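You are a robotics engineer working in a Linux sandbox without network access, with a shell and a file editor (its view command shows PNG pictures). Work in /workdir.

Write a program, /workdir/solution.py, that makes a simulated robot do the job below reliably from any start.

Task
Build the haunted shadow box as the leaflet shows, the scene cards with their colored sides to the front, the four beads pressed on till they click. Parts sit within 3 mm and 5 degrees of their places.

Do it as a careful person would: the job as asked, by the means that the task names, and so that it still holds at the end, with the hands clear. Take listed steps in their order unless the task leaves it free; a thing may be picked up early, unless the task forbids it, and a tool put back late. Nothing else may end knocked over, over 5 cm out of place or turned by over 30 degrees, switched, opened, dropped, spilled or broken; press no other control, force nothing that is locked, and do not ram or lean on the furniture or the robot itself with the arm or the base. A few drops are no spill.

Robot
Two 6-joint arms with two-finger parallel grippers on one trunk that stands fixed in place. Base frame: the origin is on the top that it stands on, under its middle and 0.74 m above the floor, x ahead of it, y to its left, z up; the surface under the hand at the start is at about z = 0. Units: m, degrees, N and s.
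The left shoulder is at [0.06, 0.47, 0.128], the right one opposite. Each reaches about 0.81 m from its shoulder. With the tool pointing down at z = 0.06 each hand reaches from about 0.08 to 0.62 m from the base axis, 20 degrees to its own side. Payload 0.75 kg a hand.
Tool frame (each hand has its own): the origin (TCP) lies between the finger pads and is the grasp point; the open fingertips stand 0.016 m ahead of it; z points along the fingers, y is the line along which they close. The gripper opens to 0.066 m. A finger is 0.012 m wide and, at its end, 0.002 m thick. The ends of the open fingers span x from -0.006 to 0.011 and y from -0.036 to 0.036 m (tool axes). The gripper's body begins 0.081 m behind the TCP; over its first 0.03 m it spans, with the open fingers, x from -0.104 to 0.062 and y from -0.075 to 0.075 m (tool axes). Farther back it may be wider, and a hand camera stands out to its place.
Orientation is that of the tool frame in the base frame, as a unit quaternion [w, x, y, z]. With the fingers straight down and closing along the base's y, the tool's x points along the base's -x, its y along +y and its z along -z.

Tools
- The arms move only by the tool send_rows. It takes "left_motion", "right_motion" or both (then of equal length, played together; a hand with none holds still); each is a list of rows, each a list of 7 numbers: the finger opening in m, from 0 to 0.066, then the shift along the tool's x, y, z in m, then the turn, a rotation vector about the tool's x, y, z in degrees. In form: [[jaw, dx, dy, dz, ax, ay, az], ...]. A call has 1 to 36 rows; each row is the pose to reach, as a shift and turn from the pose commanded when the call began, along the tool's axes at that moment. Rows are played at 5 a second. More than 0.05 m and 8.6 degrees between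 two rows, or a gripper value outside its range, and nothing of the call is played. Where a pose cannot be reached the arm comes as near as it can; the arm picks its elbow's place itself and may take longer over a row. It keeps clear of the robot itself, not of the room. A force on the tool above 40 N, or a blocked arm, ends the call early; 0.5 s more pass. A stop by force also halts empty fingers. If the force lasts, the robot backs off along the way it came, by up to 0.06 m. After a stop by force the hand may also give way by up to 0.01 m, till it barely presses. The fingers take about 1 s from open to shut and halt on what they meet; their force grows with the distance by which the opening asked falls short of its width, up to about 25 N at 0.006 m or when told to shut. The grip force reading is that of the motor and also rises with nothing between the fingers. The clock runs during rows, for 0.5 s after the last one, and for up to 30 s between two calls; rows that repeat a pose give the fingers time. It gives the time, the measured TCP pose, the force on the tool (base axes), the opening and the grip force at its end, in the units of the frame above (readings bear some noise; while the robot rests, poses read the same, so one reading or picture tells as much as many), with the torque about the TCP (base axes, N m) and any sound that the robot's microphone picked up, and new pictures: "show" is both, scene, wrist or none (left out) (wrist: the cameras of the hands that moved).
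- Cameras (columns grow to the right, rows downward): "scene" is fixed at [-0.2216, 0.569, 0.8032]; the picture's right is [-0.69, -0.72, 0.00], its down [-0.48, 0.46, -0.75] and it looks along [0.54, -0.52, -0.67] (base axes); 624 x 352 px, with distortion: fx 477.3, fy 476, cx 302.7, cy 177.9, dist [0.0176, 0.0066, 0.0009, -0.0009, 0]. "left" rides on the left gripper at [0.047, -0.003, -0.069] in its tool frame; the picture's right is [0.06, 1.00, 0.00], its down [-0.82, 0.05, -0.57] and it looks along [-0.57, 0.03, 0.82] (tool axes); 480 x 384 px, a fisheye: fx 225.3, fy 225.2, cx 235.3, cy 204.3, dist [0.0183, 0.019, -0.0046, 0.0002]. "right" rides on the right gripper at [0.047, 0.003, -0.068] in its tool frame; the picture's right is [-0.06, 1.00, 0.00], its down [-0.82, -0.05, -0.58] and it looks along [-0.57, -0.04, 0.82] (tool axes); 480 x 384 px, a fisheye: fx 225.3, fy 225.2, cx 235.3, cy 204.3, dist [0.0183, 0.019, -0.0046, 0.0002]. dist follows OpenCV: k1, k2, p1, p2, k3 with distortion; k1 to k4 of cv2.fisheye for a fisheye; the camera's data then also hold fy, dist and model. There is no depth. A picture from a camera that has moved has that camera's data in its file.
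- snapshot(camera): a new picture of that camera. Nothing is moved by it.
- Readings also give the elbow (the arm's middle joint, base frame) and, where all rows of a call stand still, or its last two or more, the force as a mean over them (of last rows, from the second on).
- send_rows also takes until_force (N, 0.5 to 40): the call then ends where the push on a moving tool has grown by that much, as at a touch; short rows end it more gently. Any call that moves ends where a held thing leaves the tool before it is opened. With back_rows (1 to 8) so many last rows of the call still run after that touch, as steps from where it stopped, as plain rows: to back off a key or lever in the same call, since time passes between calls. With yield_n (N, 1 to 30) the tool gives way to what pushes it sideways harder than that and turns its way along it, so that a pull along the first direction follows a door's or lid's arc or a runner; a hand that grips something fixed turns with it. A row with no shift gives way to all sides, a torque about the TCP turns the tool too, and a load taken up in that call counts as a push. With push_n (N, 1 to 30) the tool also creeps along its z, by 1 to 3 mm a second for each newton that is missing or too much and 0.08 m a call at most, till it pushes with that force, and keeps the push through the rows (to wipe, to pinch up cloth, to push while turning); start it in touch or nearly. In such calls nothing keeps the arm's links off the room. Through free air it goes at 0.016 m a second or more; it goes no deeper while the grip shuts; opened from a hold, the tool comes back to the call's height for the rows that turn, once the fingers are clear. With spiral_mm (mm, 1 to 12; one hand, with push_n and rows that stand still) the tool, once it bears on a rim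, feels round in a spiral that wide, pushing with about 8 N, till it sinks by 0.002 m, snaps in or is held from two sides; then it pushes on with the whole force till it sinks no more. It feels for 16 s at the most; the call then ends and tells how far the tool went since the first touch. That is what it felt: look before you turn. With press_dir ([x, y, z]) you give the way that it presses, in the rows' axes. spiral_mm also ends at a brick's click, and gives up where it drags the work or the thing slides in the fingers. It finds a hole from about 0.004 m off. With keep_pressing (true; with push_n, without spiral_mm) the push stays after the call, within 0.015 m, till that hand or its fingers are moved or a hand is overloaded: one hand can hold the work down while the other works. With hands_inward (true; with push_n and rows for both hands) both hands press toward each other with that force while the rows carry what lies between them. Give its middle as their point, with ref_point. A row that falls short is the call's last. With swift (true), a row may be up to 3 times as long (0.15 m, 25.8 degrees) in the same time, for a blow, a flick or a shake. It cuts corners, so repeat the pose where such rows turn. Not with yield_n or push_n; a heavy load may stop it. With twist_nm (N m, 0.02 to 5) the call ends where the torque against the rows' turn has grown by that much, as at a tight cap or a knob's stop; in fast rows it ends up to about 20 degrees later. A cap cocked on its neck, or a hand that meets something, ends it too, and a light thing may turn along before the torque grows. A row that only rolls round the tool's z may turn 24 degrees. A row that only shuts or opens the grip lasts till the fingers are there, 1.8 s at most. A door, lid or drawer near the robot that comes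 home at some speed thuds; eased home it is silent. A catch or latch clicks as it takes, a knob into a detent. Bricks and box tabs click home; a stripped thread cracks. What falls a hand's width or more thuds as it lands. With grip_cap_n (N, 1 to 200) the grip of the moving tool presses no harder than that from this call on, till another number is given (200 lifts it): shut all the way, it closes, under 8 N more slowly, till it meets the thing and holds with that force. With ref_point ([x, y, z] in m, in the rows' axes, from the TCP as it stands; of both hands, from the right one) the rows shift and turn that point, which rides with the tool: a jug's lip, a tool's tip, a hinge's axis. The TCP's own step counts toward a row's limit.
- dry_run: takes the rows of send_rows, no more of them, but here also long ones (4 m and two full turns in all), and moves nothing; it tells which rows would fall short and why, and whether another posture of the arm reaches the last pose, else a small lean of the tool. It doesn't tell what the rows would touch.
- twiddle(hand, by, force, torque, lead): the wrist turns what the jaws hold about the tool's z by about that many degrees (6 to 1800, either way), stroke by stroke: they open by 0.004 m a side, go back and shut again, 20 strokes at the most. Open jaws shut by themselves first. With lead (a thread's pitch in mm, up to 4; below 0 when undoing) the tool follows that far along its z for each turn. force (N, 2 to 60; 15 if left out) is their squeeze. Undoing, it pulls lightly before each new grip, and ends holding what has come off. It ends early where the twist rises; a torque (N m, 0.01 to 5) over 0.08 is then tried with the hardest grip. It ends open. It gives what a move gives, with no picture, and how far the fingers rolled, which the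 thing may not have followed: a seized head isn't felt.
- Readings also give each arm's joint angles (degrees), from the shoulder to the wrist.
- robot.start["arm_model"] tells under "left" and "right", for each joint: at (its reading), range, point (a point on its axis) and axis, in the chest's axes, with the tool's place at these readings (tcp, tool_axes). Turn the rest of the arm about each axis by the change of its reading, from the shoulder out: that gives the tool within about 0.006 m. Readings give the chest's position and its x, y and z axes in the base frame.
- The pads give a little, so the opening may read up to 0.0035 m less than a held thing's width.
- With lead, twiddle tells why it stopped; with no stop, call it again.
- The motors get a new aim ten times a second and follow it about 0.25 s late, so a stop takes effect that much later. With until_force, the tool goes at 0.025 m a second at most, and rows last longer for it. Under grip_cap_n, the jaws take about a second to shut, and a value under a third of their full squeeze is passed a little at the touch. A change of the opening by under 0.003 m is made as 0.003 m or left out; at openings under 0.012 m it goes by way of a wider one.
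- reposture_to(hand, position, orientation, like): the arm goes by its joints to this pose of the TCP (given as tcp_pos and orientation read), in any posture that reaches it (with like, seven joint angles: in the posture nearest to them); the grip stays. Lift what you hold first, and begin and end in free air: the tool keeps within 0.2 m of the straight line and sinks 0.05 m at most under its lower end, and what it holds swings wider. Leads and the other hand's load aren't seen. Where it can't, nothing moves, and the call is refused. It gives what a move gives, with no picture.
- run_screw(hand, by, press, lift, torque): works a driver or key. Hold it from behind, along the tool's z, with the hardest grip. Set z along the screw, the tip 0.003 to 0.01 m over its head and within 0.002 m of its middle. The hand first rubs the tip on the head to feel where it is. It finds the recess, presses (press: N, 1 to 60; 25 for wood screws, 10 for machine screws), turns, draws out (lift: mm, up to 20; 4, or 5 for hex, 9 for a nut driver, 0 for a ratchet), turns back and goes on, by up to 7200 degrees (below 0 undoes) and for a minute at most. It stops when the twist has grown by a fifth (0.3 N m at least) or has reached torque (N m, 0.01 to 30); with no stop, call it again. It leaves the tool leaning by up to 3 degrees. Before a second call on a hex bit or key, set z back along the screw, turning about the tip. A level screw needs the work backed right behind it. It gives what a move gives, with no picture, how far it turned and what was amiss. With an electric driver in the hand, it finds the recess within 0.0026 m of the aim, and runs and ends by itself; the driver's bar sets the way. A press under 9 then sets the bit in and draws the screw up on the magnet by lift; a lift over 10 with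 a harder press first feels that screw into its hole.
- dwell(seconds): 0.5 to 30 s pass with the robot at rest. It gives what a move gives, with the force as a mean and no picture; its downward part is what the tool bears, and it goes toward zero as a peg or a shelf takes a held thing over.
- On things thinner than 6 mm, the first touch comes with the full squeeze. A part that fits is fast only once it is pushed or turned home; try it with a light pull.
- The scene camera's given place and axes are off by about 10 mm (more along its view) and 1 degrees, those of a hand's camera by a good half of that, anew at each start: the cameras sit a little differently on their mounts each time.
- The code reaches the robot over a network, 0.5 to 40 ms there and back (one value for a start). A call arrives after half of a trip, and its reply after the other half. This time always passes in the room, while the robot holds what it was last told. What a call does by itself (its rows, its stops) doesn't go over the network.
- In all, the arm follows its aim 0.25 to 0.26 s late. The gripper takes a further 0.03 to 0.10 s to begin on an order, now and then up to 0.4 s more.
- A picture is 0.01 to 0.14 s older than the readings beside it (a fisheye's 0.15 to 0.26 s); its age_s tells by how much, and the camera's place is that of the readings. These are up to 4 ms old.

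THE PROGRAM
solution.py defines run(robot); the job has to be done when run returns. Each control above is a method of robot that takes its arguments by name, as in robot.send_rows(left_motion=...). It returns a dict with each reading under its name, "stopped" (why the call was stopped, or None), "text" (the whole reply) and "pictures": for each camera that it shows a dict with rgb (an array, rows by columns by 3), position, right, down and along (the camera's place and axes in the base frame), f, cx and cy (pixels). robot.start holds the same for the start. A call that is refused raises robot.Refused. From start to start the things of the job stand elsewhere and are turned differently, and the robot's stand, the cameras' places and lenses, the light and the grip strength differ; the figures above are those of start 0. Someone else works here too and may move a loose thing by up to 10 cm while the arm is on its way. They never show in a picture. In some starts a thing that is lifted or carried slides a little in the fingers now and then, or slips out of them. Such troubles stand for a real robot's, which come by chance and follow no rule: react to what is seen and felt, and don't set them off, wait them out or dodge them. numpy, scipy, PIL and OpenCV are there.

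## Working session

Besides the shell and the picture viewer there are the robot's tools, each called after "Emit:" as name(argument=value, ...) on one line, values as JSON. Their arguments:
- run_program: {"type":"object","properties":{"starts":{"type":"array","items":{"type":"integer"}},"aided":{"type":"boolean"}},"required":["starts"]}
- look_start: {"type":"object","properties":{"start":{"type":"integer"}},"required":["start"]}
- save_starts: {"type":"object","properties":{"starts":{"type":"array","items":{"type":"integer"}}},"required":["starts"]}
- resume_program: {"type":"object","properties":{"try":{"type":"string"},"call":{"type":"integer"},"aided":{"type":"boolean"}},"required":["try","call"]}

Start 0 reads:
time: 0.0
left_tcp_pos: [0.3943, 0.4686, 0.2017]
left_orientation: [-0.01, 0.0, 1.0, 0.001]
left_ft_force: [-0.3, 0.1, -0.5]
left_torque: [0.0, 0.01, -0.05]
left_opening: 0.0659
left_gripper_force: 0.1
left_joint angles: [0.3, -3.7, 0.0, 99.4, -0.1, 85.5, 0.2]
left_elbow: [0.1002, 0.4701, 0.4311]
right_tcp_pos: [0.2874, -0.3043, 0.3192]
right_orientation: [-0.008, -0.002, 1.0, -0.005]
right_ft_force: [-0.3, 0.0, -0.2]
right_torque: [0.06, -0.05, 0.0]
right_opening: 0.0659
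right_gripper_force: 0.1
right_joint angles: [36.1, -11.7, 0.0, 85.2, 0.0, 107.6, 35.9]
right_elbow: [0.058, -0.471, 0.4338]
chest position: [0.0, -0.0001, 0.128]
chest axes: [[1.0, 0.0, 0.0], [0.0, 1.0, 0.0], [0.0, 0.0, 1.0]]
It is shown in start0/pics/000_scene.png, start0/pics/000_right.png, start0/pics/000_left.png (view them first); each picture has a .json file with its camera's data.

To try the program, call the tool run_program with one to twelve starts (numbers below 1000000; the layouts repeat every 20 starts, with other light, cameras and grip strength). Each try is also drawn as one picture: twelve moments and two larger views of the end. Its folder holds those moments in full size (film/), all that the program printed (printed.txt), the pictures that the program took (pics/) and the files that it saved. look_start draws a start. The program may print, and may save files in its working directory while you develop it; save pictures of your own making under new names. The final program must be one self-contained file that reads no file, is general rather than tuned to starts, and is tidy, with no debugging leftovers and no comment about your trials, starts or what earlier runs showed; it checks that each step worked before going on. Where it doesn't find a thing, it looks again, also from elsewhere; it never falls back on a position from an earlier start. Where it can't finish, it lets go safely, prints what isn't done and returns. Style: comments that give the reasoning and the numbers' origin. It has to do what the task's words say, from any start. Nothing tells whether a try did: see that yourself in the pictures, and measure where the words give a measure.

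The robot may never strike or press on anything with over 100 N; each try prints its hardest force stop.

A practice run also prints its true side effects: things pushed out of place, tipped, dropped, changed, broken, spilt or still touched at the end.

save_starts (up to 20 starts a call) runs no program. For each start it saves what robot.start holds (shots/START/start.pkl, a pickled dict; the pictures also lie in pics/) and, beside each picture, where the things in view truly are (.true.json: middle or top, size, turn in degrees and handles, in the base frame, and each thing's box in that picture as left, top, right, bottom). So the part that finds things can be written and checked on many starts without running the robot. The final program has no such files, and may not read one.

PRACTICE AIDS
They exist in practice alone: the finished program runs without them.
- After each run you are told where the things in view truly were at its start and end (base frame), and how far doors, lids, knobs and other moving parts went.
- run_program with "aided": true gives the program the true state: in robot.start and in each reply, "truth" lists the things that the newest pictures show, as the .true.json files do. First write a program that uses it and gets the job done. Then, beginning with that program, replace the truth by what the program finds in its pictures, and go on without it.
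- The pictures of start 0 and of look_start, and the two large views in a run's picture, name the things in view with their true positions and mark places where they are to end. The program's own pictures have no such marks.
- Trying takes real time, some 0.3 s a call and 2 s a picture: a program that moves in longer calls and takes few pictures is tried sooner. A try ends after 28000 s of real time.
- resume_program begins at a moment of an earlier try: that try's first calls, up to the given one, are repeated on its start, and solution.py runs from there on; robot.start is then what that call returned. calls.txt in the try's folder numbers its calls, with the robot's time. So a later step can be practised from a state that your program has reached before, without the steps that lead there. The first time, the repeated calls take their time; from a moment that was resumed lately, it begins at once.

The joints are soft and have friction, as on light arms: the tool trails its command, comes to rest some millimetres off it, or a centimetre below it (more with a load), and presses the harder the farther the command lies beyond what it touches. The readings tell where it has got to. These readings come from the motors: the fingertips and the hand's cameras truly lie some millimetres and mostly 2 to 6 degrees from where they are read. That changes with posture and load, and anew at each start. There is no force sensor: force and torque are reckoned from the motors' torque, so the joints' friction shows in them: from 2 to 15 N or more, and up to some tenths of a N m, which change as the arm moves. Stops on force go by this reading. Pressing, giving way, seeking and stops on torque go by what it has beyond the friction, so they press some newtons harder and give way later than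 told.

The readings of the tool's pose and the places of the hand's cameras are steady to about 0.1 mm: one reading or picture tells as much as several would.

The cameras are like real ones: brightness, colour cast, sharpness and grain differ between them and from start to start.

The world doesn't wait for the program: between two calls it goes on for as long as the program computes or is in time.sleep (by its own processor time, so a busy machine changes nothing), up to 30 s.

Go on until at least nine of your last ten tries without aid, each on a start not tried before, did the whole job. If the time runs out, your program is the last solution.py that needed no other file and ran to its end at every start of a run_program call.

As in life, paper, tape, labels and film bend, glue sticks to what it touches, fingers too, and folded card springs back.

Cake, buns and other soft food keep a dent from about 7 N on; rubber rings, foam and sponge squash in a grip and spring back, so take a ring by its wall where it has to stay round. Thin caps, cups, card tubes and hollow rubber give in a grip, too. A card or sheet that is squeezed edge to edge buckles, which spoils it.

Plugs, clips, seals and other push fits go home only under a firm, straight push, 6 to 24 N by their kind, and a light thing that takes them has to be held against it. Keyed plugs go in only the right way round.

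```bash
cd /workdir; ls -laR . | head -50; cat start0/pics/*.json; nproc; free -g; python3 -c "import cv2, scipy, numpy; print(cv2.__version__, scipy.__version__, numpy.__version__)"
```

```text
.:
total 16
drwxr-xr-x  4 agent agent 4096 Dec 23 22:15 .
drwxr-xr-x 22 root  root  4096 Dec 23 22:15 ..
drwxr-xr-x  2 agent agent 4096 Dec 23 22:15 pics
drwxr-xr-x  3 agent agent 4096 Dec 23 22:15 start0

./pics:
total 8
drwxr-xr-x 2 agent agent 4096 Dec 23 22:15 .
drwxr-xr-x 4 agent agent 4096 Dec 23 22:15 ..

./start0:
total 12
drwxr-xr-x 3 agent agent 4096 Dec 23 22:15 .
drwxr-xr-x 4 agent agent 4096 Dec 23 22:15 ..
drwxr-xr-x 2 agent agent 4096 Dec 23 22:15 pics

./start0/pics:
total 900
drwxr-xr-x 2 agent agent   4096 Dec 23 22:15 .
drwxr-xr-x 3 agent agent   4096 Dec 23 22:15 ..
-rw-r--r-- 1 agent agent    273 Jan  1  1970 000_left.json
-rw-r--r-- 1 agent agent 266551 Jan  1  1970 000_left.png
-rw-r--r-- 1 agent agent    276 Jan  1  1970 000_right.json
-rw-r--r-- 1 agent agent 280640 Jan  1  1970 000_right.png
-rw-r--r-- 1 agent agent    275 Jan  1  1970 000_scene.json
-rw-r--r-- 1 agent agent 347022 Jan  1  1970 000_scene.png
{"position": [0.3485, 0.4661, 0.2721], "right": [-0.0602, 0.9981, 0.0024], "down": [0.8283, 0.0487, 0.5583], "along": [0.5572, 0.0355, -0.8296], "f": 225.3, "cx": 235.3, "cy": 204.3, "fy": 225.2, "dist": [0.0183, 0.019, -0.0046, 0.0002], "model": "fisheye", "age_s": 0.178}{"position": [0.2419, -0.3015, 0.3881], "right": [0.0557, 0.9983, -0.0122], "down": [0.8257, -0.0392, 0.5627], "along": [0.5613, -0.0414, -0.8266], "f": 225.3, "cx": 235.3, "cy": 204.3, "fy": 225.2, "dist": [0.0183, 0.019, -0.0046, 0.0002], "model": "fisheye", "age_s": 0.196}{"position": [-0.2216, 0.569, 0.8032], "right": [-0.6933, -0.7207, 0.0], "down": [-0.4807, 0.4624, -0.7451],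 "along": [0.537, -0.5165, -0.667], "f": 477.3, "cx": 302.7, "cy": 177.9, "fy": 476.0, "dist": [0.0176, 0.0066, 0.0009, -0.0009, 0], "model": "radial", "age_s": 0.029}2
               total        used        free      shared  buff/cache   available
Mem:               3           0           3           0           0           3
Swap:              0           0           0
4.12.0 1.16.1 2.3.5
```

View /workdir/start0/pics/000_scene.png

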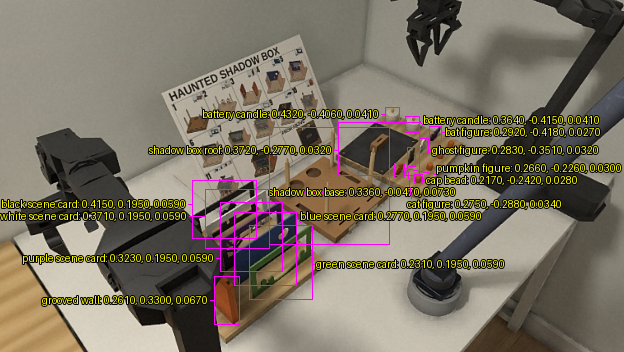

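View /workdir/start0/pics/000_right.png

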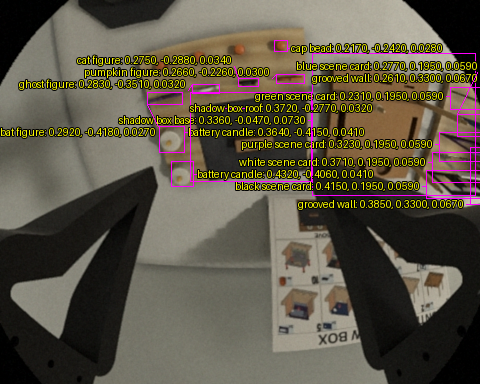

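View /workdir/start0/pics/000_left.png

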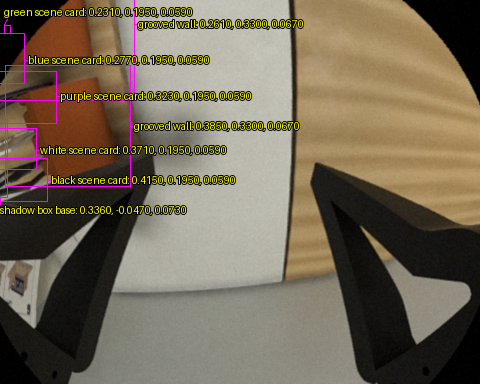

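Emit:
save_starts(starts=[0,1,2,3,4,5,6,7,8,9,10,11,12,13,14,15,16,17,18,19])

```text
shots/0: start.pkl, pics/000_scene.true.json, pics/000_right.true.json, pics/000_left.true.json
shots/1: start.pkl, pics/000_scene.true.json, pics/000_right.true.json, pics/000_left.true.json
shots/2: start.pkl, pics/000_scene.true.json, pics/000_right.true.json, pics/000_left.true.json
shots/3: start.pkl, pics/000_scene.true.json, pics/000_right.true.json, pics/000_left.true.json
shots/4: start.pkl, pics/000_scene.true.json, pics/000_right.true.json, pics/000_left.true.json
shots/5: start.pkl, pics/000_scene.true.json, pics/000_right.true.json, pics/000_left.true.json
shots/6: start.pkl, pics/000_scene.true.json, pics/000_right.true.json, pics/000_left.true.json
shots/7: start.pkl, pics/000_scene.true.json, pics/000_right.true.json, pics/000_left.true.json
shots/8: start.pkl, pics/000_scene.true.json, pics/000_right.true.json, pics/000_left.true.json
shots/9: start.pkl, pics/000_scene.true.json, pics/000_right.true.json, pics/000_left.true.json
shots/10: start.pkl, pics/000_scene.true.json, pics/000_right.true.json, pics/000_left.true.json
shots/11: start.pkl, pics/000_scene.true.json, pics/000_right.true.json, pics/000_left.true.json
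shots/12: start.pkl, pics/000_scene.true.json, pics/000_right.true.json, pics/000_left.true.json
shots/13: start.pkl, pics/000_scene.true.json, pics/000_right.true.json, pics/000_left.true.json
shots/14: start.pkl, pics/000_scene.true.json, pics/000_right.true.json, pics/000_left.true.json
shots/15: start.pkl, pics/000_scene.true.json, pics/000_right.true.json, pics/000_left.true.json
shots/16: start.pkl, pics/000_scene.true.json, pics/000_right.true.json, pics/000_left.true.json
shots/17: start.pkl, pics/000_scene.true.json, pics/000_right.true.json, pics/000_left.true.json
shots/18: start.pkl, pics/000_scene.true.json, pics/000_right.true.json, pics/000_left.true.json
shots/19: start.pkl, pics/000_scene.true.json, pics/000_right.true.json, pics/000_left.true.json
```

```bash
cd /workdir; ls -R shots/0; cat shots/0/pics/000_scene.true.json; echo; python3 -c "
import pickle
d=pickle.load(open('shots/0/start.pkl','rb'))
for k,v in d.items():
    if k=='pictures':
        for c,p in v.items(): print(c,{a:(b if a!='rgb' else b.shape) for a,b in p.items()})
    else: print(k,v)
"
```

```text
shots/0:
pics
start.pkl

shots/0/pics:
000_left.json
000_left.png
000_left.true.json
000_right.json
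000_right.png
000_right.true.json
000_scene.json
000_scene.png
000_scene.true.json
{"time_s": 0.0, "things": [{"name": "shadow box base", "centre": [0.336, -0.047, 0.073], "size": [0.2, 0.21, 0.146], "yaw": -86.0, "tilt": 0, "foot_top_z": [0.0, 0.146], "box": [269, 127, 389, 244]}, {"name": "grooved wall", "centre": [0.261, 0.33, 0.067], "size": [0.014, 0.1, 0.124], "yaw": -90.0, "tilt": 0, "foot_top_z": [0.006, 0.129], "box": [214, 276, 239, 324]}, {"name": "grooved wall", "centre": [0.385, 0.33, 0.067], "size": [0.014, 0.1, 0.124], "yaw": -90.0, "tilt": 0, "foot_top_z": [0.006, 0.129]}, {"name": "white scene card", "centre": [0.371, 0.195, 0.059], "size": [0.156, 0.003, 0.108], "yaw": -90.0, "tilt": 2, "foot_top_z": [0.005, 0.113], "box": [205, 189, 269, 248]}, {"name": "green scene card", "centre": [0.231, 0.195, 0.059], "size": [0.156, 0.003, 0.108], "yaw": -90.0, "tilt": 0, "foot_top_z": [0.005, 0.113], "box": [249, 225, 312, 299]}, {"name": "black scene card", "centre": [0.415, 0.195, 0.059], "size": [0.156, 0.003, 0.108], "yaw": -90.0, "tilt": 0, "foot_top_z": [0.005, 0.113], "box": [192, 180, 256, 238]}, {"name": "purple scene card", "centre": [0.323, 0.195, 0.059], "size": [0.156, 0.003, 0.108], "yaw": -90.0, "tilt": 0, "foot_top_z": [0.005, 0.113], "box": [220, 202, 282, 271]}, {"name": "blue scene card", "centre": [0.277, 0.195, 0.059], "size": [0.156, 0.003, 0.108], "yaw": -90.0, "tilt": 0, "foot_top_z": [0.005, 0.113], "box": [234, 212, 296, 285]}, {"name": "battery candle", "centre": [0.364, -0.415, 0.041], "size": [0.036, 0.036, 0.044], "yaw": -82.0, "tilt": 0, "foot_top_z": [0.019, 0.063], "box": [405, 116, 419, 132]}, {"name": "battery candle", "centre": [0.432, -0.406, 0.041], "size": [0.036, 0.036, 0.044], "yaw": -82.0, "tilt": 0, "foot_top_z": [0.019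, 0.063], "box": [385, 107, 399, 123]}, {"name": "shadow box roof", "centre": [0.372, -0.277, 0.032], "size": [0.184, 0.14, 0.026], "yaw": -82.0, "tilt": 0, "foot_top_z": [0.019, 0.045], "box": [338, 122, 419, 175]}, {"name": "ghost figure", "centre": [0.283, -0.351, 0.032], "size": [0.039, 0.004, 0.054], "yaw": -82.0, "tilt": 0, "foot_top_z": [0.006, 0.059], "box": [419, 138, 428, 153]}, {"name": "pumpkin figure", "centre": [0.266, -0.226, 0.03], "size": [0.039, 0.004, 0.048], "yaw": -82.0, "tilt": 0, "foot_top_z": [0.006, 0.054], "box": [394, 163, 404, 177]}, {"name": "cat figure", "centre": [0.275, -0.288, 0.034], "size": [0.03, 0.004, 0.058], "yaw": -82.0, "tilt": 0, "foot_top_z": [0.006, 0.063], "box": [407, 147, 415, 166]}, {"name": "bat figure", "centre": [0.292, -0.418, 0.027], "size": [0.058, 0.004, 0.042], "yaw": -82.0, "tilt": 0, "foot_top_z": [0.006, 0.048], "box": [429, 126, 441, 141]}, {"name": "cap bead", "centre": [0.217, -0.242, 0.028], "size": [0.016, 0.016, 0.018], "yaw": 98.0, "tilt": 0, "foot_top_z": [0.019, 0.038], "box": [414, 174, 422, 183]}]}
stopped None
text time: 0.0
left_tcp_pos: [0.3943, 0.4686, 0.2017]
left_orientation: [-0.01, 0.0, 1.0, 0.001]
left_ft_force: [-0.3, 0.1, -0.5]
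left_torque: [0.0, 0.01, -0.05]
left_opening: 0.0659
left_gripper_force: 0.1
left_joint angles: [0.3, -3.7, 0.0, 99.4, -0.1, 85.5, 0.2]
left_elbow: [0.1002, 0.4701, 0.4311]
right_tcp_pos: [0.2874, -0.3043, 0.3192]
right_orientation: [-0.008, -0.002, 1.0, -0.005]
right_ft_force: [-0.3, 0.0, -0.2]
right_torque: [0.06, -0.05, 0.0]
right_opening: 0.0659
right_gripper_force: 0.1
right_joint angles: [36.1, -11.7, 0.0, 85.2, 0.0, 107.6, 35.9]
right_elbow: [0.058, -0.471, 0.4338]
chest position: [0.0, -0.0001, 0.128]
chest axes: [[1.0, 0.0, 0.0], [0.0, 1.0, 0.0], [0.0, 0.0, 1.0]]
time 0.0
left_tcp_pos [0.3943, 0.4686, 0.2017]
left_orientation [-0.01, 0.0, 1.0, 0.001]
left_ft_force [-0.3, 0.1, -0.5]
left_torque [0.0, 0.01, -0.05]
left_opening 0.0659
left_gripper_force 0.1
left_joint angles [0.3, -3.7, 0.0, 99.4, -0.1, 85.5, 0.2]
left_elbow [0.1002, 0.4701, 0.4311]
right_tcp_pos [0.2874, -0.3043, 0.3192]
right_orientation [-0.008, -0.002, 1.0, -0.005]
right_ft_force [-0.3, 0.0, -0.2]
right_torque [0.06, -0.05, 0.0]
right_opening 0.0659
right_gripper_force 0.1
right_joint angles [36.1, -11.7, 0.0, 85.2, 0.0, 107.6, 35.9]
right_elbow [0.058, -0.471, 0.4338]
chest position [0.0, -0.0001, 0.128]
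chest axes [[1.0, 0.0, 0.0], [0.0, 1.0, 0.0], [0.0, 0.0, 1.0]]
scene {'position': array([-0.2216,  0.569 ,  0.8032]), 'right': array([-0.6933, -0.7207,  0.    ]), 'down': array([-0.4807,  0.4624, -0.7451]), 'along': array([ 0.537 , -0.5165, -0.667 ]), 'f': 477.3, 'cx': 302.7, 'cy': 177.9, 'fy': 476.0, 'dist': array([ 0.0176,  0.0066,  0.0009, -0.0009,  0.    ]), 'model': 'radial', 'age_s': 0.029, 'rgb': (352, 624, 3)}
right {'position': array([ 0.2419, -0.3015,  0.3881]), 'right': array([ 0.0557,  0.9983, -0.0122]), 'down': array([ 0.8257, -0.0392,  0.5627]), 'along': array([ 0.5613, -0.0414, -0.8266]), 'f': 225.3, 'cx': 235.3, 'cy': 204.3, 'fy': 225.2, 'dist': array([ 0.0183,  0.019 , -0.0046,  0.0002]), 'model': 'fisheye', 'age_s': 0.196, 'rgb': (384, 480, 3)}
left {'position': array([0.3485, 0.4661, 0.2721]), 'right': array([-0.0602,  0.9981,  0.0024]), 'down': array([0.8283, 0.0487, 0.5583]), 'along': array([ 0.5572,  0.0355, -0.8296]), 'f': 225.3, 'cx': 235.3, 'cy': 204.3, 'fy': 225.2, 'dist': array([ 0.0183,  0.019 , -0.0046,  0.0002]), 'model': 'fisheye', 'age_s': 0.178, 'rgb': (384, 480, 3)}
arm_model {'left': {'at': [0.27, -3.72, 0.0, 99.43, -0.05, 85.48, 0.2], 'range': [[-175.0, 175.0], [-104.0, 70.0], [0.0, 0.0], [2.0, 178.0], [-175.0, 175.0], [-105.0, 126.0], [-175.0, 175.0]], 'point': [[0.06, 0.47, -0.048], [0.06, 0.47, 0.0], [0.06, 0.47, 0.0], [0.1, 0.4698, 0.3033], [0.299, 0.4689, 0.2834], [0.3985, 0.4684, 0.2734], [0.3963, 0.4685, 0.1687]], 'axis': [[0.0, 0.0, -1.0], [0.0047, 1.0, 0.0], [0.0, 0.0, 0.0], [0.0047, 1.0, 0.0], [-0.995, 0.0047, 0.0995], [0.0048, 1.0, 0.0009], [0.0208, -0.001, 0.9998]], 'slides': [False, False, False, False, False, False, False], 'tcp': [0.3944, 0.4686, 0.0737], 'tool_axes': [[-0.9998, 0.0004, 0.02], [0.0004, 1.0, 0.001], [-0.02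, 0.001, -0.9998]]}, 'right': {'at': [36.08, -11.68, 0.0, 85.2, 0.03, 107.61, 35.85], 'range': [[-175.0, 175.0], [-104.0, 70.0], [0.0, 0.0], [2.0, 178.0], [-175.0, 175.0], [-105.0, 126.0], [-175.0, 175.0]], 'point': [[0.06, -0.47, -0.048], [0.06, -0.47, 0.0], [0.06, -0.47, 0.0], [0.0581, -0.4714, 0.3059], [0.2131, -0.3585, 0.3626], [0.2906, -0.302, 0.391], [0.2888, -0.3032, 0.2862]], 'axis': [[0.0, 0.0, 1.0], [-0.5889, 0.8082, 0.0], [0.0, 0.0, 0.0], [-0.5889, 0.8082, 0.0], [0.775, 0.5647, 0.2836], [-0.589, 0.8081, 0.0006], [-0.0163, -0.0112, -0.9998]], 'slides': [False, False, False, False, False, False, False], 'tcp': [0.2874, -0.3042, 0.1913], 'tool_axes': [[-0.9999, -0.0032, 0.0156], [-0.0034, 0.9999, -0.0112], [-0.0155, -0.0112, -0.9998]]}}
```

```bash
cd /workdir; mkdir -p v; python3 -c "
from PIL import Image
import pickle
ims=[]
for s in [0,1,2,3]:
    d=pickle.load(open(f'shots/{s}/start.pkl','rb'))
    ims.append(Image.fromarray(d['pictures']['scene']['rgb']))
ims[0].crop((140,20,500,352)).resize((1440,1328),Image.LANCZOS).save('v/a.png')
W=Image.new('RGB',(1248,704))
for i,m in enumerate(ims): W.paste(m,((i%2)*624,(i//2)*352))
W.save('v/b.png')
"
python3 -c "
import json
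for s in range(20):
    seen={}
    for c in ['scene','right','left']:
        for t in json.load(open(f'/workdir/shots/{s}/pics/000_{c}.true.json'))['things']:
            seen[(t['name'],tuple(t['centre']))]=t
    print(s,' | '.join(f\"{t['name'].replace(' scene card','').replace(' figure','').replace('shadow box ','').replace('grooved ','').replace('battery ','').replace('cap ','')} {t['centre'][0]*1000:.0f},{t['centre'][1]*1000:.0f} {t['yaw']:.0f}\" for k,t in sorted(seen.items())))
"
```

```text
0 bat 292,-418 -82 | candle 364,-415 -82 | candle 432,-406 -82 | black 415,195 -90 | blue 277,195 -90 | bead 217,-242 98 | cat 275,-288 -82 | ghost 283,-351 -82 | green 231,195 -90 | wall 261,330 -90 | wall 385,330 -90 | pumpkin 266,-226 -82 | purple 323,195 -90 | base 336,-47 -86 | roof 372,-277 -82 | white 371,195 -90
1 bat 291,-429 -82 | candle 363,-426 -82 | candle 431,-416 -82 | black 412,220 -82 | blue 275,200 -82 | bead 215,-253 98 | cat 273,-299 -82 | ghost 282,-362 -82 | green 230,194 -82 | wall 240,332 -82 | wall 363,349 -82 | pumpkin 264,-237 -82 | purple 321,207 -82 | base 340,-28 -97 | roof 370,-288 -82 | white 368,213 -82
2 bat 263,-413 -91 | candle 335,-422 -91 | candle 403,-424 -91 | black 415,210 -90 | blue 277,210 -90 | bead 217,-227 89 | cat 266,-283 -91 | ghost 265,-346 -91 | green 231,210 -90 | wall 261,345 -90 | wall 385,345 -90 | pumpkin 268,-220 -91 | purple 323,210 -90 | base 289,-36 -91 | roof 364,-287 -91 | white 371,210 -90
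3 bat 265,-389 -93 | candle 336,-400 -93 | candle 404,-403 -93 | black 415,195 -90 | blue 277,195 -90 | bead 223,-202 87 | cat 271,-258 -93 | ghost 268,-322 -93 | green 231,195 -90 | wall 261,330 -90 | wall 385,330 -90 | pumpkin 274,-196 -93 | purple 323,195 -90 | base 292,-31 -82 | roof 369,-265 -93 | white 371,195 -90
4 bat 337,-396 -86 | candle 409,-398 -86 | candle 477,-394 -86 | black 464,205 -91 | blue 326,208 -91 | bead 274,-214 94 | cat 328,-265 -86 | ghost 332,-328 -86 | green 280,208 -91 | wall 312,343 -91 | wall 436,341 -91 | pumpkin 324,-202 -86 | purple 372,207 -91 | base 382,-24 -79 | roof 426,-261 -86 | white 420,206 -91
5 bat 249,-405 -98 | candle 319,-422 -98 | candle 387,-432 -98 | black 415,195 -90 | blue 277,195 -90 | bead 226,-214 82 | cat 268,-275 -98 | ghost 259,-338 -98 | green 231,195 -90 | wall 261,330 -90 | wall 385,330 -90 | pumpkin 278,-213 -98 | purple 323,195 -90 | base 293,-34 -89 | roof 365,-291 -98 | white 371,195 -90
6 bat 284,-394 -89 | candle 356,-400 -89 | candle 424,-399 -89 | black 415,183 -96 | blue 278,198 -96 | bead 230,-210 91 | cat 282,-263 -89 | ghost 283,-327 -89 | green 232,203 -96 | wall 277,334 -96 | wall 400,321 -96 | pumpkin 280,-200 -89 | purple 324,193 -96 | base 296,-38 -94 | roof 380,-263 -89 | white 371,188 -96
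7 bat 279,-404 -87 | candle 351,-407 -87 | candle 419,-403 -87 | black 414,185 -97 | blue 277,201 -97 | bead 216,-223 93 | cat 271,-274 -87 | ghost 274,-337 -87 | green 231,206 -97 | wall 276,337 -97 | wall 399,323 -97 | pumpkin 267,-211 -87 | purple 322,196 -97 | base 289,-33 -87 | roof 369,-270 -87 | white 370,190 -97
8 bat 262,-401 -94 | candle 333,-413 -94 | candle 401,-418 -94 | black 415,195 -90 | blue 277,195 -90 | bead 224,-213 86 | cat 271,-270 -94 | ghost 267,-333 -94 | green 231,195 -90 | wall 261,330 -90 | wall 385,330 -90 | pumpkin 276,-207 -94 | purple 323,195 -90 | base 329,-36 -84 | roof 369,-279 -94 | white 371,195 -90
9 bat 269,-406 -96 | candle 340,-420 -96 | candle 408,-426 -96 | black 415,197 -93 | blue 277,204 -93 | bead 236,-217 84 | cat 282,-275 -96 | ghost 276,-338 -96 | green 231,206 -93 | wall 268,340 -93 | wall 392,333 -93 | pumpkin 288,-213 -96 | purple 323,201 -93 | base 353,-37 -90 | roof 379,-287 -96 | white 371,199 -93
10 bat 283,-422 -88 | candle 355,-427 -88 | candle 423,-424 -88 | black 412,203 -92 | blue 274,207 -92 | bead 225,-239 92 | cat 278,-291 -88 | ghost 280,-354 -88 | green 228,209 -92 | wall 262,343 -92 | wall 386,339 -92 | pumpkin 276,-228 -88 | purple 320,206 -92 | base 332,-36 -79 | roof 376,-290 -88 | white 368,204 -92
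11 bat 263,-412 -99 | candle 333,-430 -99 | candle 400,-441 -99 | black 411,185 -96 | blue 274,198 -96 | bead 241,-221 81 | cat 283,-283 -99 | ghost 273,-345 -99 | green 228,203 -96 | wall 271,334 -96 | wall 394,322 -96 | pumpkin 293,-220 -99 | purple 320,194 -96 | base 315,-38 -81 | roof 379,-300 -99 | white 367,189 -96
12 bat 326,-420 -90 | candle 398,-427 -90 | candle 466,-427 -90 | black 465,195 -90 | blue 327,195 -90 | bead 275,-235 90 | cat 326,-289 -90 | ghost 326,-352 -90 | green 281,195 -90 | wall 311,330 -90 | wall 435,330 -90 | pumpkin 326,-226 -90 | purple 373,195 -90 | base 343,-45 -102 | roof 424,-291 -90 | white 421,195 -90
13 bat 261,-397 -95 | candle 332,-410 -95 | candle 400,-416 -95 | black 420,203 -90 | blue 282,204 -90 | bead 227,-208 85 | cat 272,-266 -95 | ghost 267,-329 -95 | green 236,204 -90 | wall 267,339 -90 | wall 391,338 -90 | pumpkin 278,-204 -95 | purple 328,204 -90 | base 287,-34 -93 | roof 370,-277 -95 | white 376,203 -90
14 bat 278,-433 -91 | candle 350,-441 -91 | candle 418,-442 -91 | black 415,195 -90 | blue 277,195 -90 | bead 230,-247 89 | cat 280,-302 -91 | ghost 279,-365 -91 | green 231,195 -90 | wall 261,330 -90 | wall 385,330 -90 | pumpkin 281,-239 -91 | purple 323,195 -90 | base 310,-41 -77 | roof 378,-305 -91 | white 371,195 -90
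15 bat 274,-413 -91 | candle 346,-422 -91 | candle 414,-423 -91 | black 421,212 -87 | blue 283,206 -87 | bead 227,-227 89 | cat 277,-282 -91 | ghost 276,-345 -91 | green 237,204 -87 | wall 261,340 -87 | wall 385,345 -87 | pumpkin 278,-219 -91 | purple 329,208 -87 | base 323,-19 -88 | roof 375,-286 -91 | white 377,210 -87
16 bat 256,-386 -90 | candle 328,-393 -90 | candle 396,-393 -90 | black 415,195 -90 | blue 277,195 -90 | bead 206,-200 90 | cat 256,-255 -90 | ghost 256,-318 -90 | green 231,195 -90 | wall 261,330 -90 | wall 385,330 -90 | pumpkin 257,-192 -90 | purple 323,195 -90 | base 310,-41 -89 | roof 354,-257 -90 | white 371,195 -90
17 bat 272,-395 -94 | candle 343,-407 -94 | candle 411,-413 -94 | black 415,195 -90 | blue 277,195 -90 | bead 235,-207 86 | cat 282,-264 -94 | ghost 277,-328 -94 | green 231,195 -90 | wall 261,330 -90 | wall 385,330 -90 | pumpkin 287,-202 -94 | purple 323,195 -90 | base 333,-21 -84 | roof 379,-274 -94 | white 371,195 -90
18 bat 333,-426 -86 | candle 405,-428 -86 | candle 473,-424 -86 | black 471,206 -87 | blue 333,199 -87 | bead 270,-244 94 | cat 325,-295 -86 | ghost 329,-358 -86 | green 287,196 -87 | wall 310,333 -87 | wall 434,339 -87 | pumpkin 321,-232 -86 | purple 379,201 -87 | base 370,-64 -86 | roof 423,-291 -86 | white 427,204 -87
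19 bat 277,-418 -85 | candle 350,-419 -85 | candle 418,-414 -85 | black 415,195 -90 | blue 277,195 -90 | bead 212,-237 95 | cat 267,-287 -85 | ghost 272,-350 -85 | green 231,195 -90 | wall 261,330 -90 | wall 385,330 -90 | pumpkin 262,-224 -85 | purple 323,195 -90 | base 297,-60 -88 | roof 365,-281 -85 | white 371,195 -90
```

View /workdir/v/a.png

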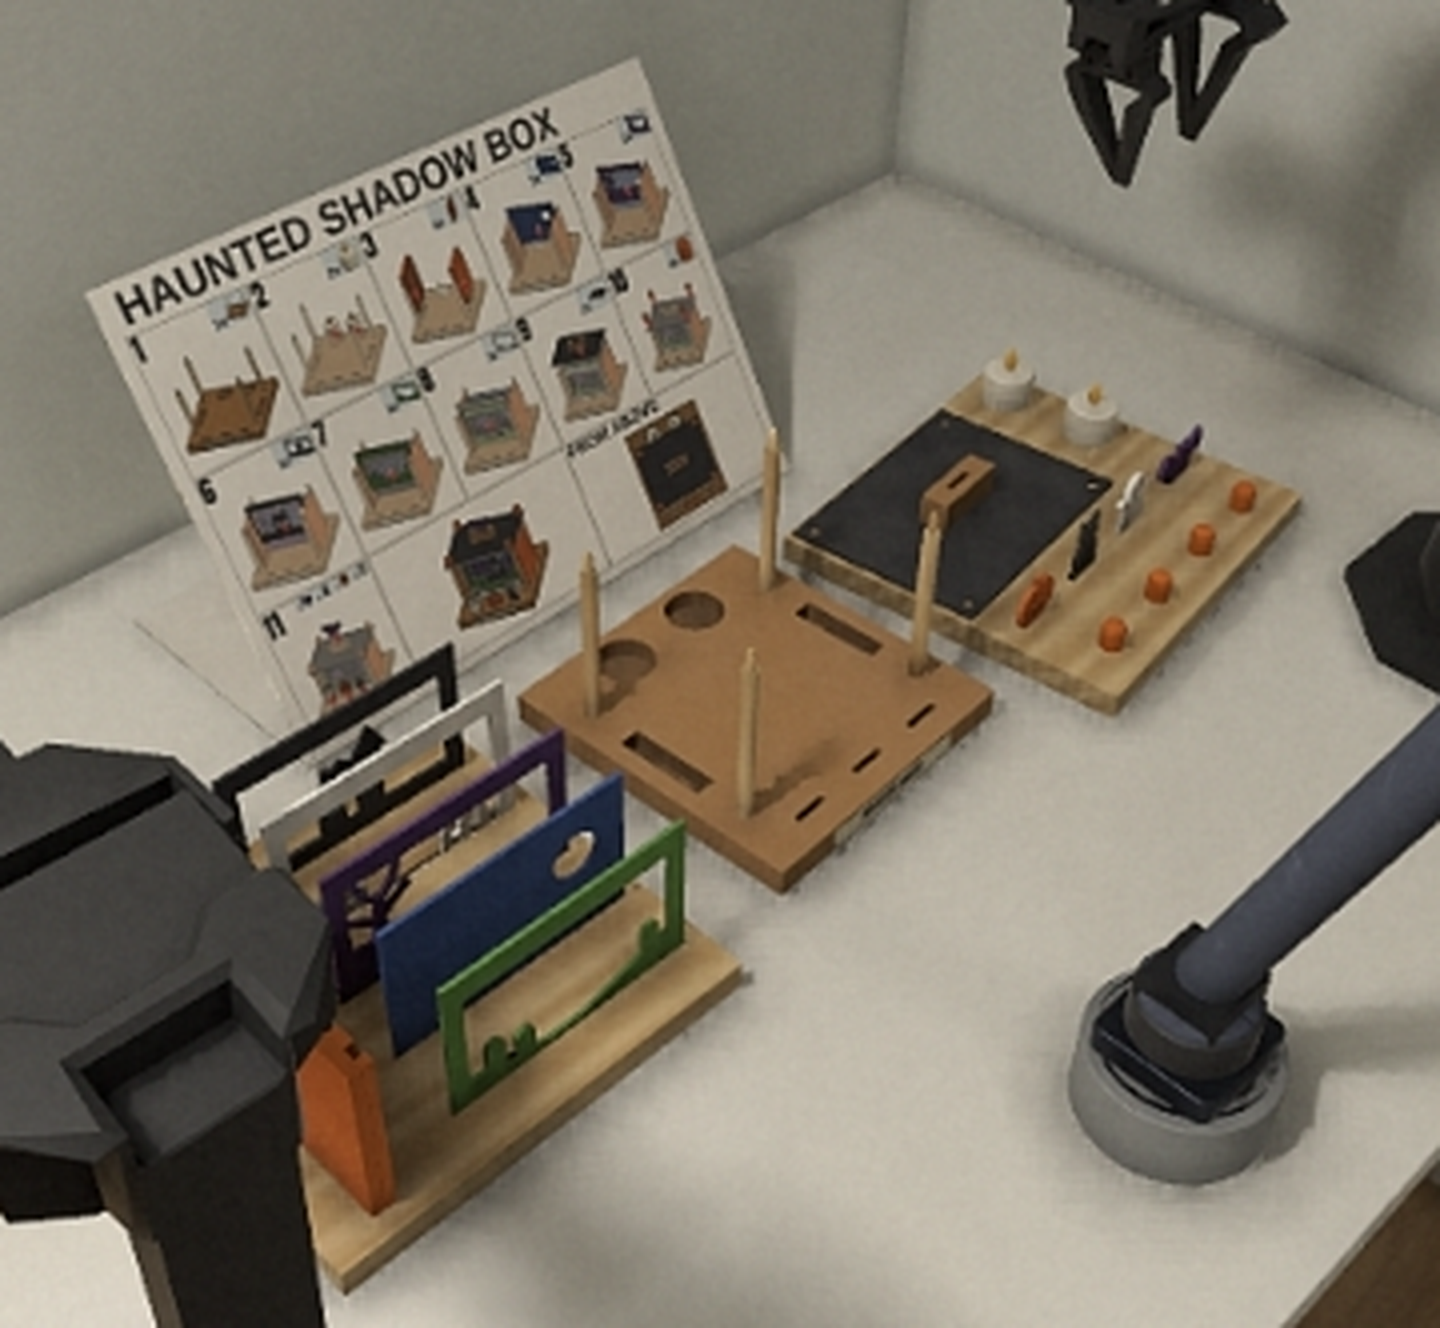

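View /workdir/v/b.png

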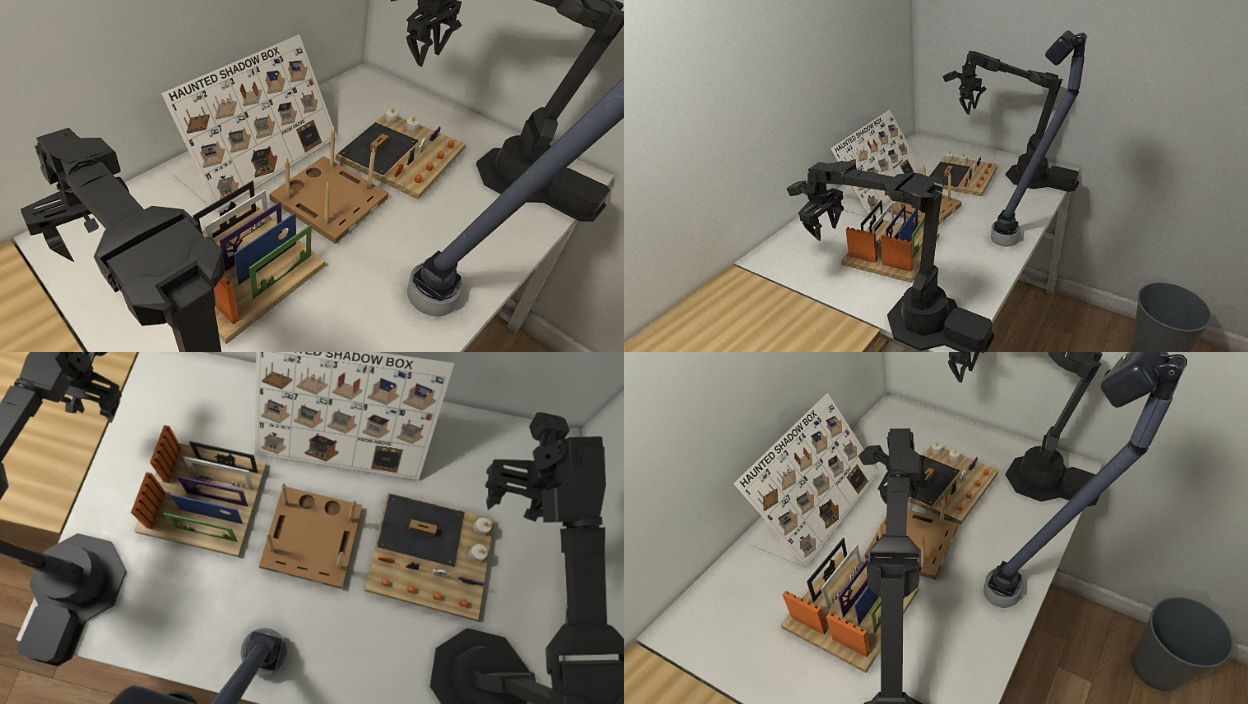

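```bash
cd /workdir; python3 -c "
from PIL import Image
import pickle
ims=[]
for s in range(4,20):
    d=pickle.load(open(f'shots/{s}/start.pkl','rb'))
    ims.append(Image.fromarray(d['pictures']['scene']['rgb']))
    p=d['pictures']['scene']
    print(s,p['position'],p['f'],p['rgb'].shape,d['left_tcp_pos'],d['right_tcp_pos'],d['left_orientation'],d['right_orientation'],d['chest position'], d['pictures']['left']['f'],d['pictures']['left']['cx'],d['pictures']['left']['rgb'].shape, d['arm_model']['left']['point'][0],d['arm_model']['right']['point'][0])
W=Image.new('RGB',(1872,352*3))
for i,m in enumerate(ims[:9]): W.paste(m,((i%3)*624,(i//3)*352))
W.save('v/b.png')
"

```

```text
4 [-0.1715  0.8969  0.8547] 477.3 (352, 624, 3) [0.2873, -0.0011, 0.2166] [0.4316, -0.3738, 0.2191] [-0.005, 0.004, 1.0, 0.011] [-0.009, -0.001, 1.0, -0.003] [-0.0001, 0.0001, 0.1281] 225.3 235.3 (384, 480, 3) [0.06, 0.47, -0.048] [0.06, -0.47, -0.048]
5 [-0.5075  0.7827  0.8967] 477.3 (352, 624, 3) [0.3945, 0.4716, 0.202] [0.3437, -0.4096, 0.315] [-0.009, 0.0, 1.0, 0.0] [-0.008, -0.001, 1.0, -0.002] [-0.0002, -0.0001, 0.1281] 225.3 235.3 (384, 480, 3) [0.06, 0.47, -0.048] [0.06, -0.47, -0.048]
6 [-0.1097  0.711   1.0988] 477.3 (352, 624, 3) [0.2874, 0.0106, 0.2157] [0.3262, -0.4164, 0.2625] [-0.006, 0.005, 1.0, 0.011] [-0.008, 0.0, 1.0, -0.002] [-0.0001, 0.0, 0.1281] 225.3 235.3 (384, 480, 3) [0.06, 0.47, -0.048] [0.06, -0.47, -0.048]
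7 [-0.204   1.0517  1.3162] 477.3 (352, 624, 3) [0.2877, 0.0021, 0.2159] [0.3083, -0.2832, 0.331] [-0.005, 0.004, 1.0, 0.011] [-0.007, -0.001, 1.0, -0.005] [0.0001, 0.0003, 0.128] 225.3 235.3 (384, 480, 3) [0.06, 0.47, -0.048] [0.06, -0.47, -0.048]
8 [-0.2321 -0.4586  0.808 ] 477.0 (352, 624, 3) [0.2865, 0.0217, 0.2164] [0.358, -0.332, 0.2486] [-0.006, 0.004, 1.0, 0.011] [-0.009, 0.003, 1.0, -0.003] [-0.0001, -0.0002, 0.1278] 225.3 235.3 (384, 480, 3) [0.06, 0.47, -0.048] [0.06, -0.47, -0.048]
9 [-0.0574 -0.4807  0.9222] 476.8 (352, 624, 3) [0.2869, 0.0223, 0.2164] [0.3398, -0.3952, 0.3214] [-0.005, 0.004, 1.0, 0.011] [-0.01, 0.001, 1.0, -0.003] [0.0, 0.0001, 0.1279] 225.3 235.3 (384, 480, 3) [0.06, 0.47, -0.048] [0.06, -0.47, -0.048]
10 [-0.2513  0.5892  0.7779] 477.3 (352, 624, 3) [0.396, 0.4711, 0.2788] [0.3155, -0.381, 0.2858] [-0.01, 0.0, 1.0, 0.0] [-0.007, 0.0, 1.0, -0.003] [0.0001, -0.0001, 0.1281] 225.3 235.3 (384, 480, 3) [0.06, 0.47, -0.048] [0.06, -0.47, -0.048]
11 [-0.0915 -0.1281  1.0229] 477.3 (352, 624, 3) [0.2876, 0.004, 0.2156] [0.2604, -0.3284, 0.347] [-0.005, 0.004, 1.0, 0.011] [-0.007, -0.001, 1.0, -0.005] [0.0, 0.0001, 0.1281] 225.3 235.3 (384, 480, 3) [0.06, 0.47, -0.048] [0.06, -0.47, -0.048]
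12 [-0.0901  0.6792  1.2299] 477.3 (352, 624, 3) [0.3945, 0.4703, 0.202] [0.3053, -0.2867, 0.3109] [-0.01, 0.004, 1.0, 0.001] [-0.007, -0.002, 1.0, -0.006] [-0.0, 0.0002, 0.128] 225.3 235.3 (384, 480, 3) [0.06, 0.47, -0.048] [0.06, -0.47, -0.048]
13 [-0.5701  0.9382  1.1967] 477.3 (352, 624, 3) [0.2865, 0.0192, 0.2164] [0.2996, -0.3533, 0.3459] [-0.006, 0.005, 1.0, 0.011] [-0.008, 0.001, 1.0, -0.004] [-0.0002, 0.0, 0.1278] 225.3 235.3 (384, 480, 3) [0.06, 0.47, -0.048] [0.06, -0.47, -0.048]
14 [-0.8058  1.5752  1.3384] 477.3 (352, 624, 3) [0.3958, 0.4685, 0.2831] [0.276, -0.3878, 0.2905] [-0.01, 0.0, 1.0, 0.001] [-0.009, -0.001, 1.0, -0.004] [0.0002, -0.0, 0.128] 225.3 235.3 (384, 480, 3) [0.06, 0.47, -0.048] [0.06, -0.47, -0.048]
15 [-0.0845  0.7102  1.1335] 477.3 (352, 624, 3) [0.2868, 0.0168, 0.2164] [0.3097, -0.2815, 0.2762] [-0.005, 0.005, 1.0, 0.011] [-0.007, 0.002, 1.0, -0.006] [-0.0002, -0.0001, 0.128] 225.3 235.3 (384, 480, 3) [0.06, 0.47, -0.048] [0.06, -0.47, -0.048]
16 [-0.2156 -0.3724  0.9041] 414.5 (352, 624, 3) [0.3955, 0.4687, 0.2471] [0.3074, -0.2837, 0.2538] [-0.01, 0.0, 1.0, 0.0] [-0.008, -0.002, 1.0, -0.006] [0.0001, 0.0001, 0.1281] 225.3 235.3 (384, 480, 3) [0.06, 0.47, -0.048] [0.06, -0.47, -0.048]
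17 [0.1055 0.7526 0.7628] 458.3 (352, 624, 3) [0.3942, 0.4692, 0.2018] [0.2918, -0.3002, 0.3372] [-0.011, 0.004, 1.0, 0.001] [-0.007, -0.001, 1.0, -0.005] [-0.0001, -0.0001, 0.1279] 225.3 235.3 (384, 480, 3) [0.06, 0.47, -0.048] [0.06, -0.47, -0.048]
18 [0.08   0.6891 0.814 ] 452.1 (352, 624, 3) [0.3951, 0.4682, 0.24] [0.2834, -0.3406, 0.2471] [-0.01, 0.001, 1.0, 0.0] [-0.008, -0.002, 1.0, -0.004] [0.0, 0.0002, 0.1281] 225.3 235.3 (384, 480, 3) [0.06, 0.47, -0.048] [0.06, -0.47, -0.048]
19 [-0.3297  0.5699  0.6807] 477.3 (352, 624, 3) [0.3958, 0.4697, 0.2573] [0.3017, -0.3282, 0.2634] [-0.009, 0.001, 1.0, 0.002] [-0.008, -0.002, 1.0, -0.004] [-0.0001, -0.0, 0.1279] 225.3 235.3 (384, 480, 3) [0.06, 0.47, -0.048] [0.06, -0.47, -0.048]
```

View /workdir/v/b.png

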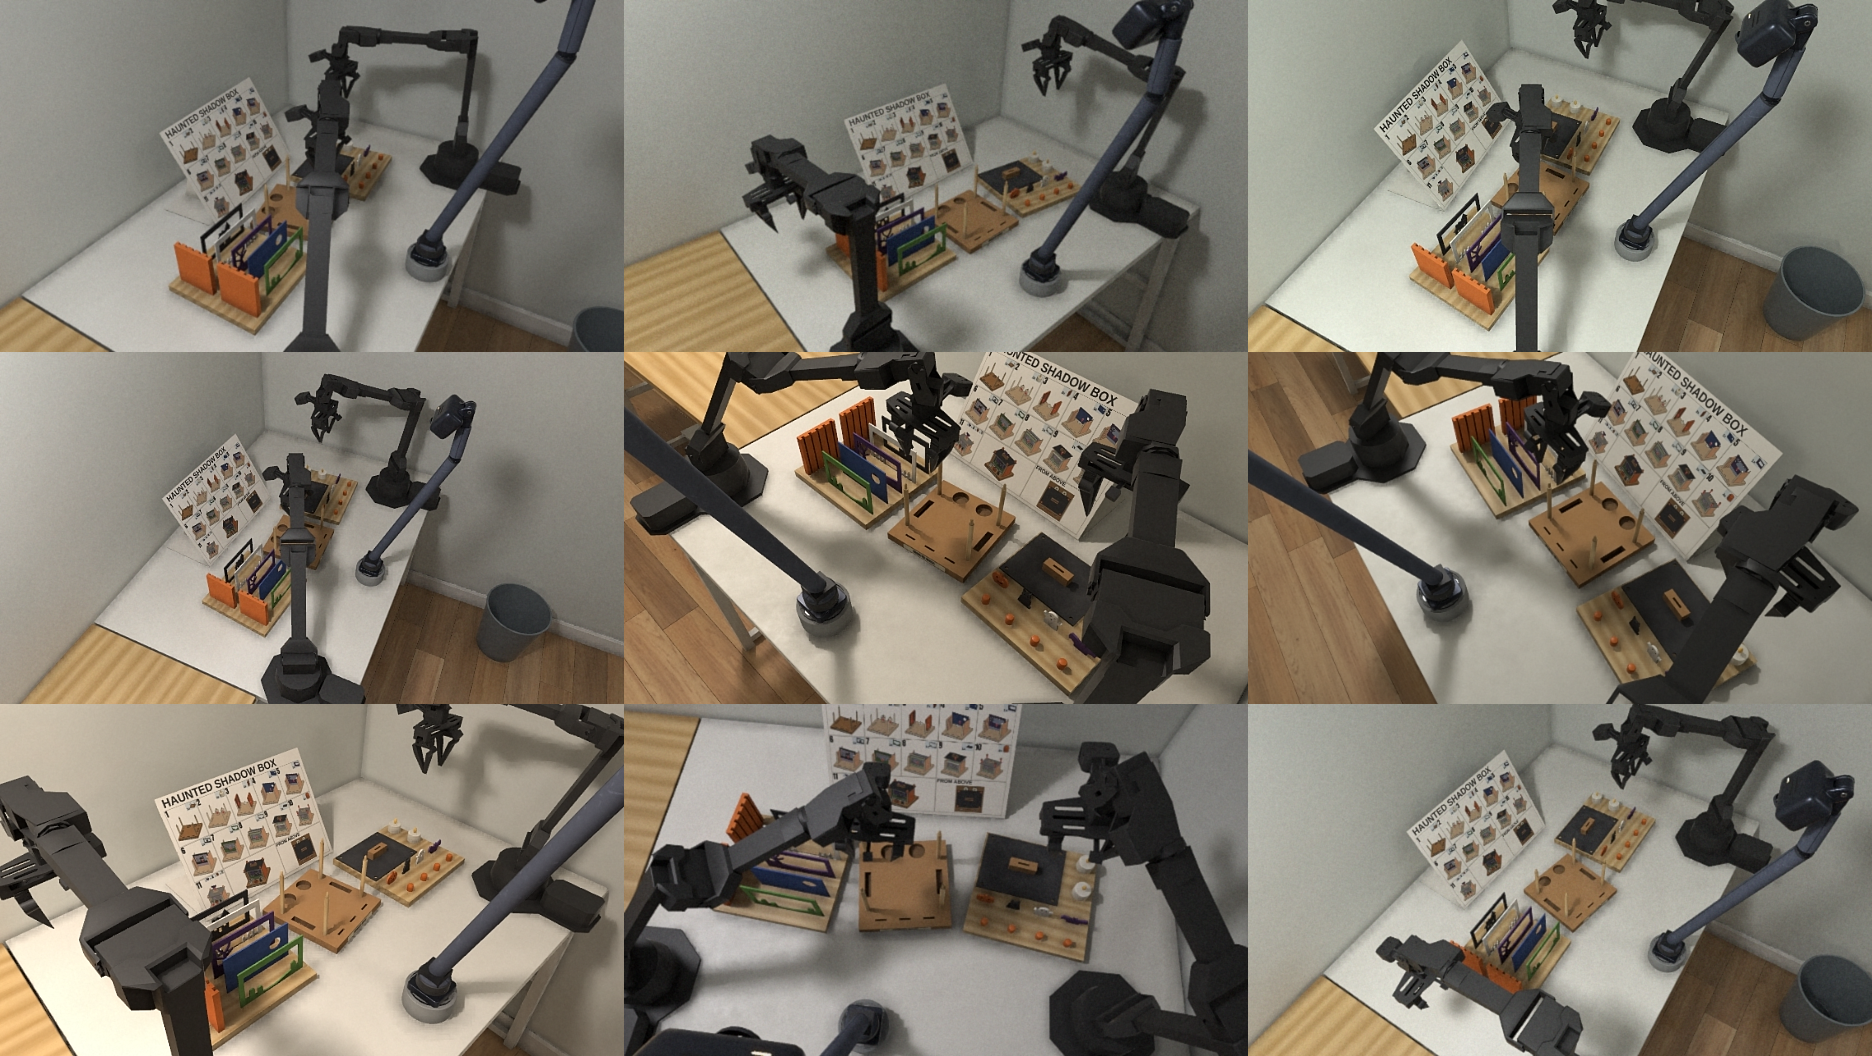

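Emit:
look_start(start=2)

```text
time: 0.0
left_tcp_pos: [0.3941, 0.4686, 0.2017]
left_orientation: [-0.011, 0.0, 1.0, 0.0]
left_ft_force: [-0.1, -0.1, 1.2]
left_torque: [0.01, -0.04, -0.01]
left_opening: 0.0661
left_gripper_force: 0.1
left_joint angles: [0.3, -3.7, 0.0, 99.4, 0.0, 85.5, 0.2]
left_elbow: [0.1, 0.4699, 0.431]
right_tcp_pos: [0.3318, -0.3844, 0.32]
right_orientation: [-0.009, 0.0, 1.0, -0.003]
right_ft_force: [0.5, 0.4, 0.1]
right_torque: [0.01, 0.01, 0.02]
right_opening: 0.0661
right_gripper_force: 0.0
right_joint angles: [17.5, -11.0, 0.0, 84.4, 0.0, 107.7, 17.5]
right_elbow: [0.0612, -0.4699, 0.434]
chest position: [0.0001, -0.0, 0.1279]
chest axes: [[1.0, 0.0004, 0.0], [-0.0004, 1.0, 0.0], [0.0, 0.0, 1.0]]
pictures: runs/002_start2/pics/000_scene.png, runs/002_start2/pics/000_right.png, runs/002_start2/pics/000_left.png
```

```bash
cd /workdir; ls runs/*; cat > solution.py <<'EOF'
import numpy as np, pickle, os, sys
from scipy.spatial.transform import Rotation as Rot
DOWN=np.array([[-1.,0,0],[0,1,0],[0,0,-1]])
def quat(q): return Rot.from_quat([q[1],q[2],q[3],q[0]]).as_matrix()
def rz(a): return Rot.from_euler('z',a,degrees=True).as_matrix()
def ry(a): return Rot.from_euler('y',a,degrees=True).as_matrix()
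class Arm:
    def __init__(s,robot,h):
        s.r=robot;s.h=h;s.p=np.array(robot.start[h+'_tcp_pos']);s.R=quat(robot.start[h+'_orientation']);s.jaw=0.066
    def go(s,p,R,jaw=None,**kw):
        p=np.array(p,float)
        if jaw is not None:s.jaw=jaw
        d=s.R.T@(p-s.p);w=Rot.from_matrix(s.R.T@R).as_rotvec(degrees=True)
        n=int(max(1,np.ceil(np.linalg.norm(d)/0.03),np.ceil(np.linalg.norm(w)/7)))
        rows=[[s.jaw,*(d*k/n),*(w*k/n)] for k in range(1,n+1)]
        rows+=[rows[-1]]*2
        o=s.r.send_rows(**{s.h+'_motion':[[float(x) for x in r] for r in rows]},**kw)
        s.p=p;s.R=R
        print(s.h,'cmd',p,'got',o[s.h+'_tcp_pos'],np.round(Rot.from_matrix(quat(o[s.h+'_orientation'])@R.T).as_rotvec(degrees=True),2),o['stopped'],o[s.h+'_ft_force'],o[s.h+'_joint angles'])
        return o
def run(robot):
    print(os.getcwd(),os.listdir('.'),os.path.exists('/workdir/shots'),sys.version, os.cpu_count())
    L=Arm(robot,'left');R=Arm(robot,'right')
    log=[]
    def shot(a):
        o=robot.snapshot(camera=a.h);log.append(o)
        if len(log)==1:print(o['text'],o.keys())
    o=L.go(L.p+[0,0,0.08],DOWN);print(o['text'])
    L.go([0.30,0.25,0.28],DOWN);shot(L)
    L.go([0.30,0.25,0.25],ry(30)@DOWN);shot(L)
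    L.go([0.33,0.0,0.25],DOWN);shot(L)
    L.go([0.40,0.0,0.25],ry(-25)@DOWN);shot(L)
    L.go([0.30,-0.03,0.22],ry(30)@DOWN);shot(L)
    L.go([0.30,0.3,0.28],DOWN)
    R.go([0.30,-0.3,0.2],DOWN);shot(R)
    R.go([0.28,-0.3,0.14],ry(30)@DOWN);shot(R)
    R.go([0.28,-0.3,0.25],DOWN)
    R.go([0.40,-0.05,0.25],ry(-25)@DOWN);shot(R)
    pickle.dump(log,open('log.pkl','wb'))
EOF
```

```text
pics
```

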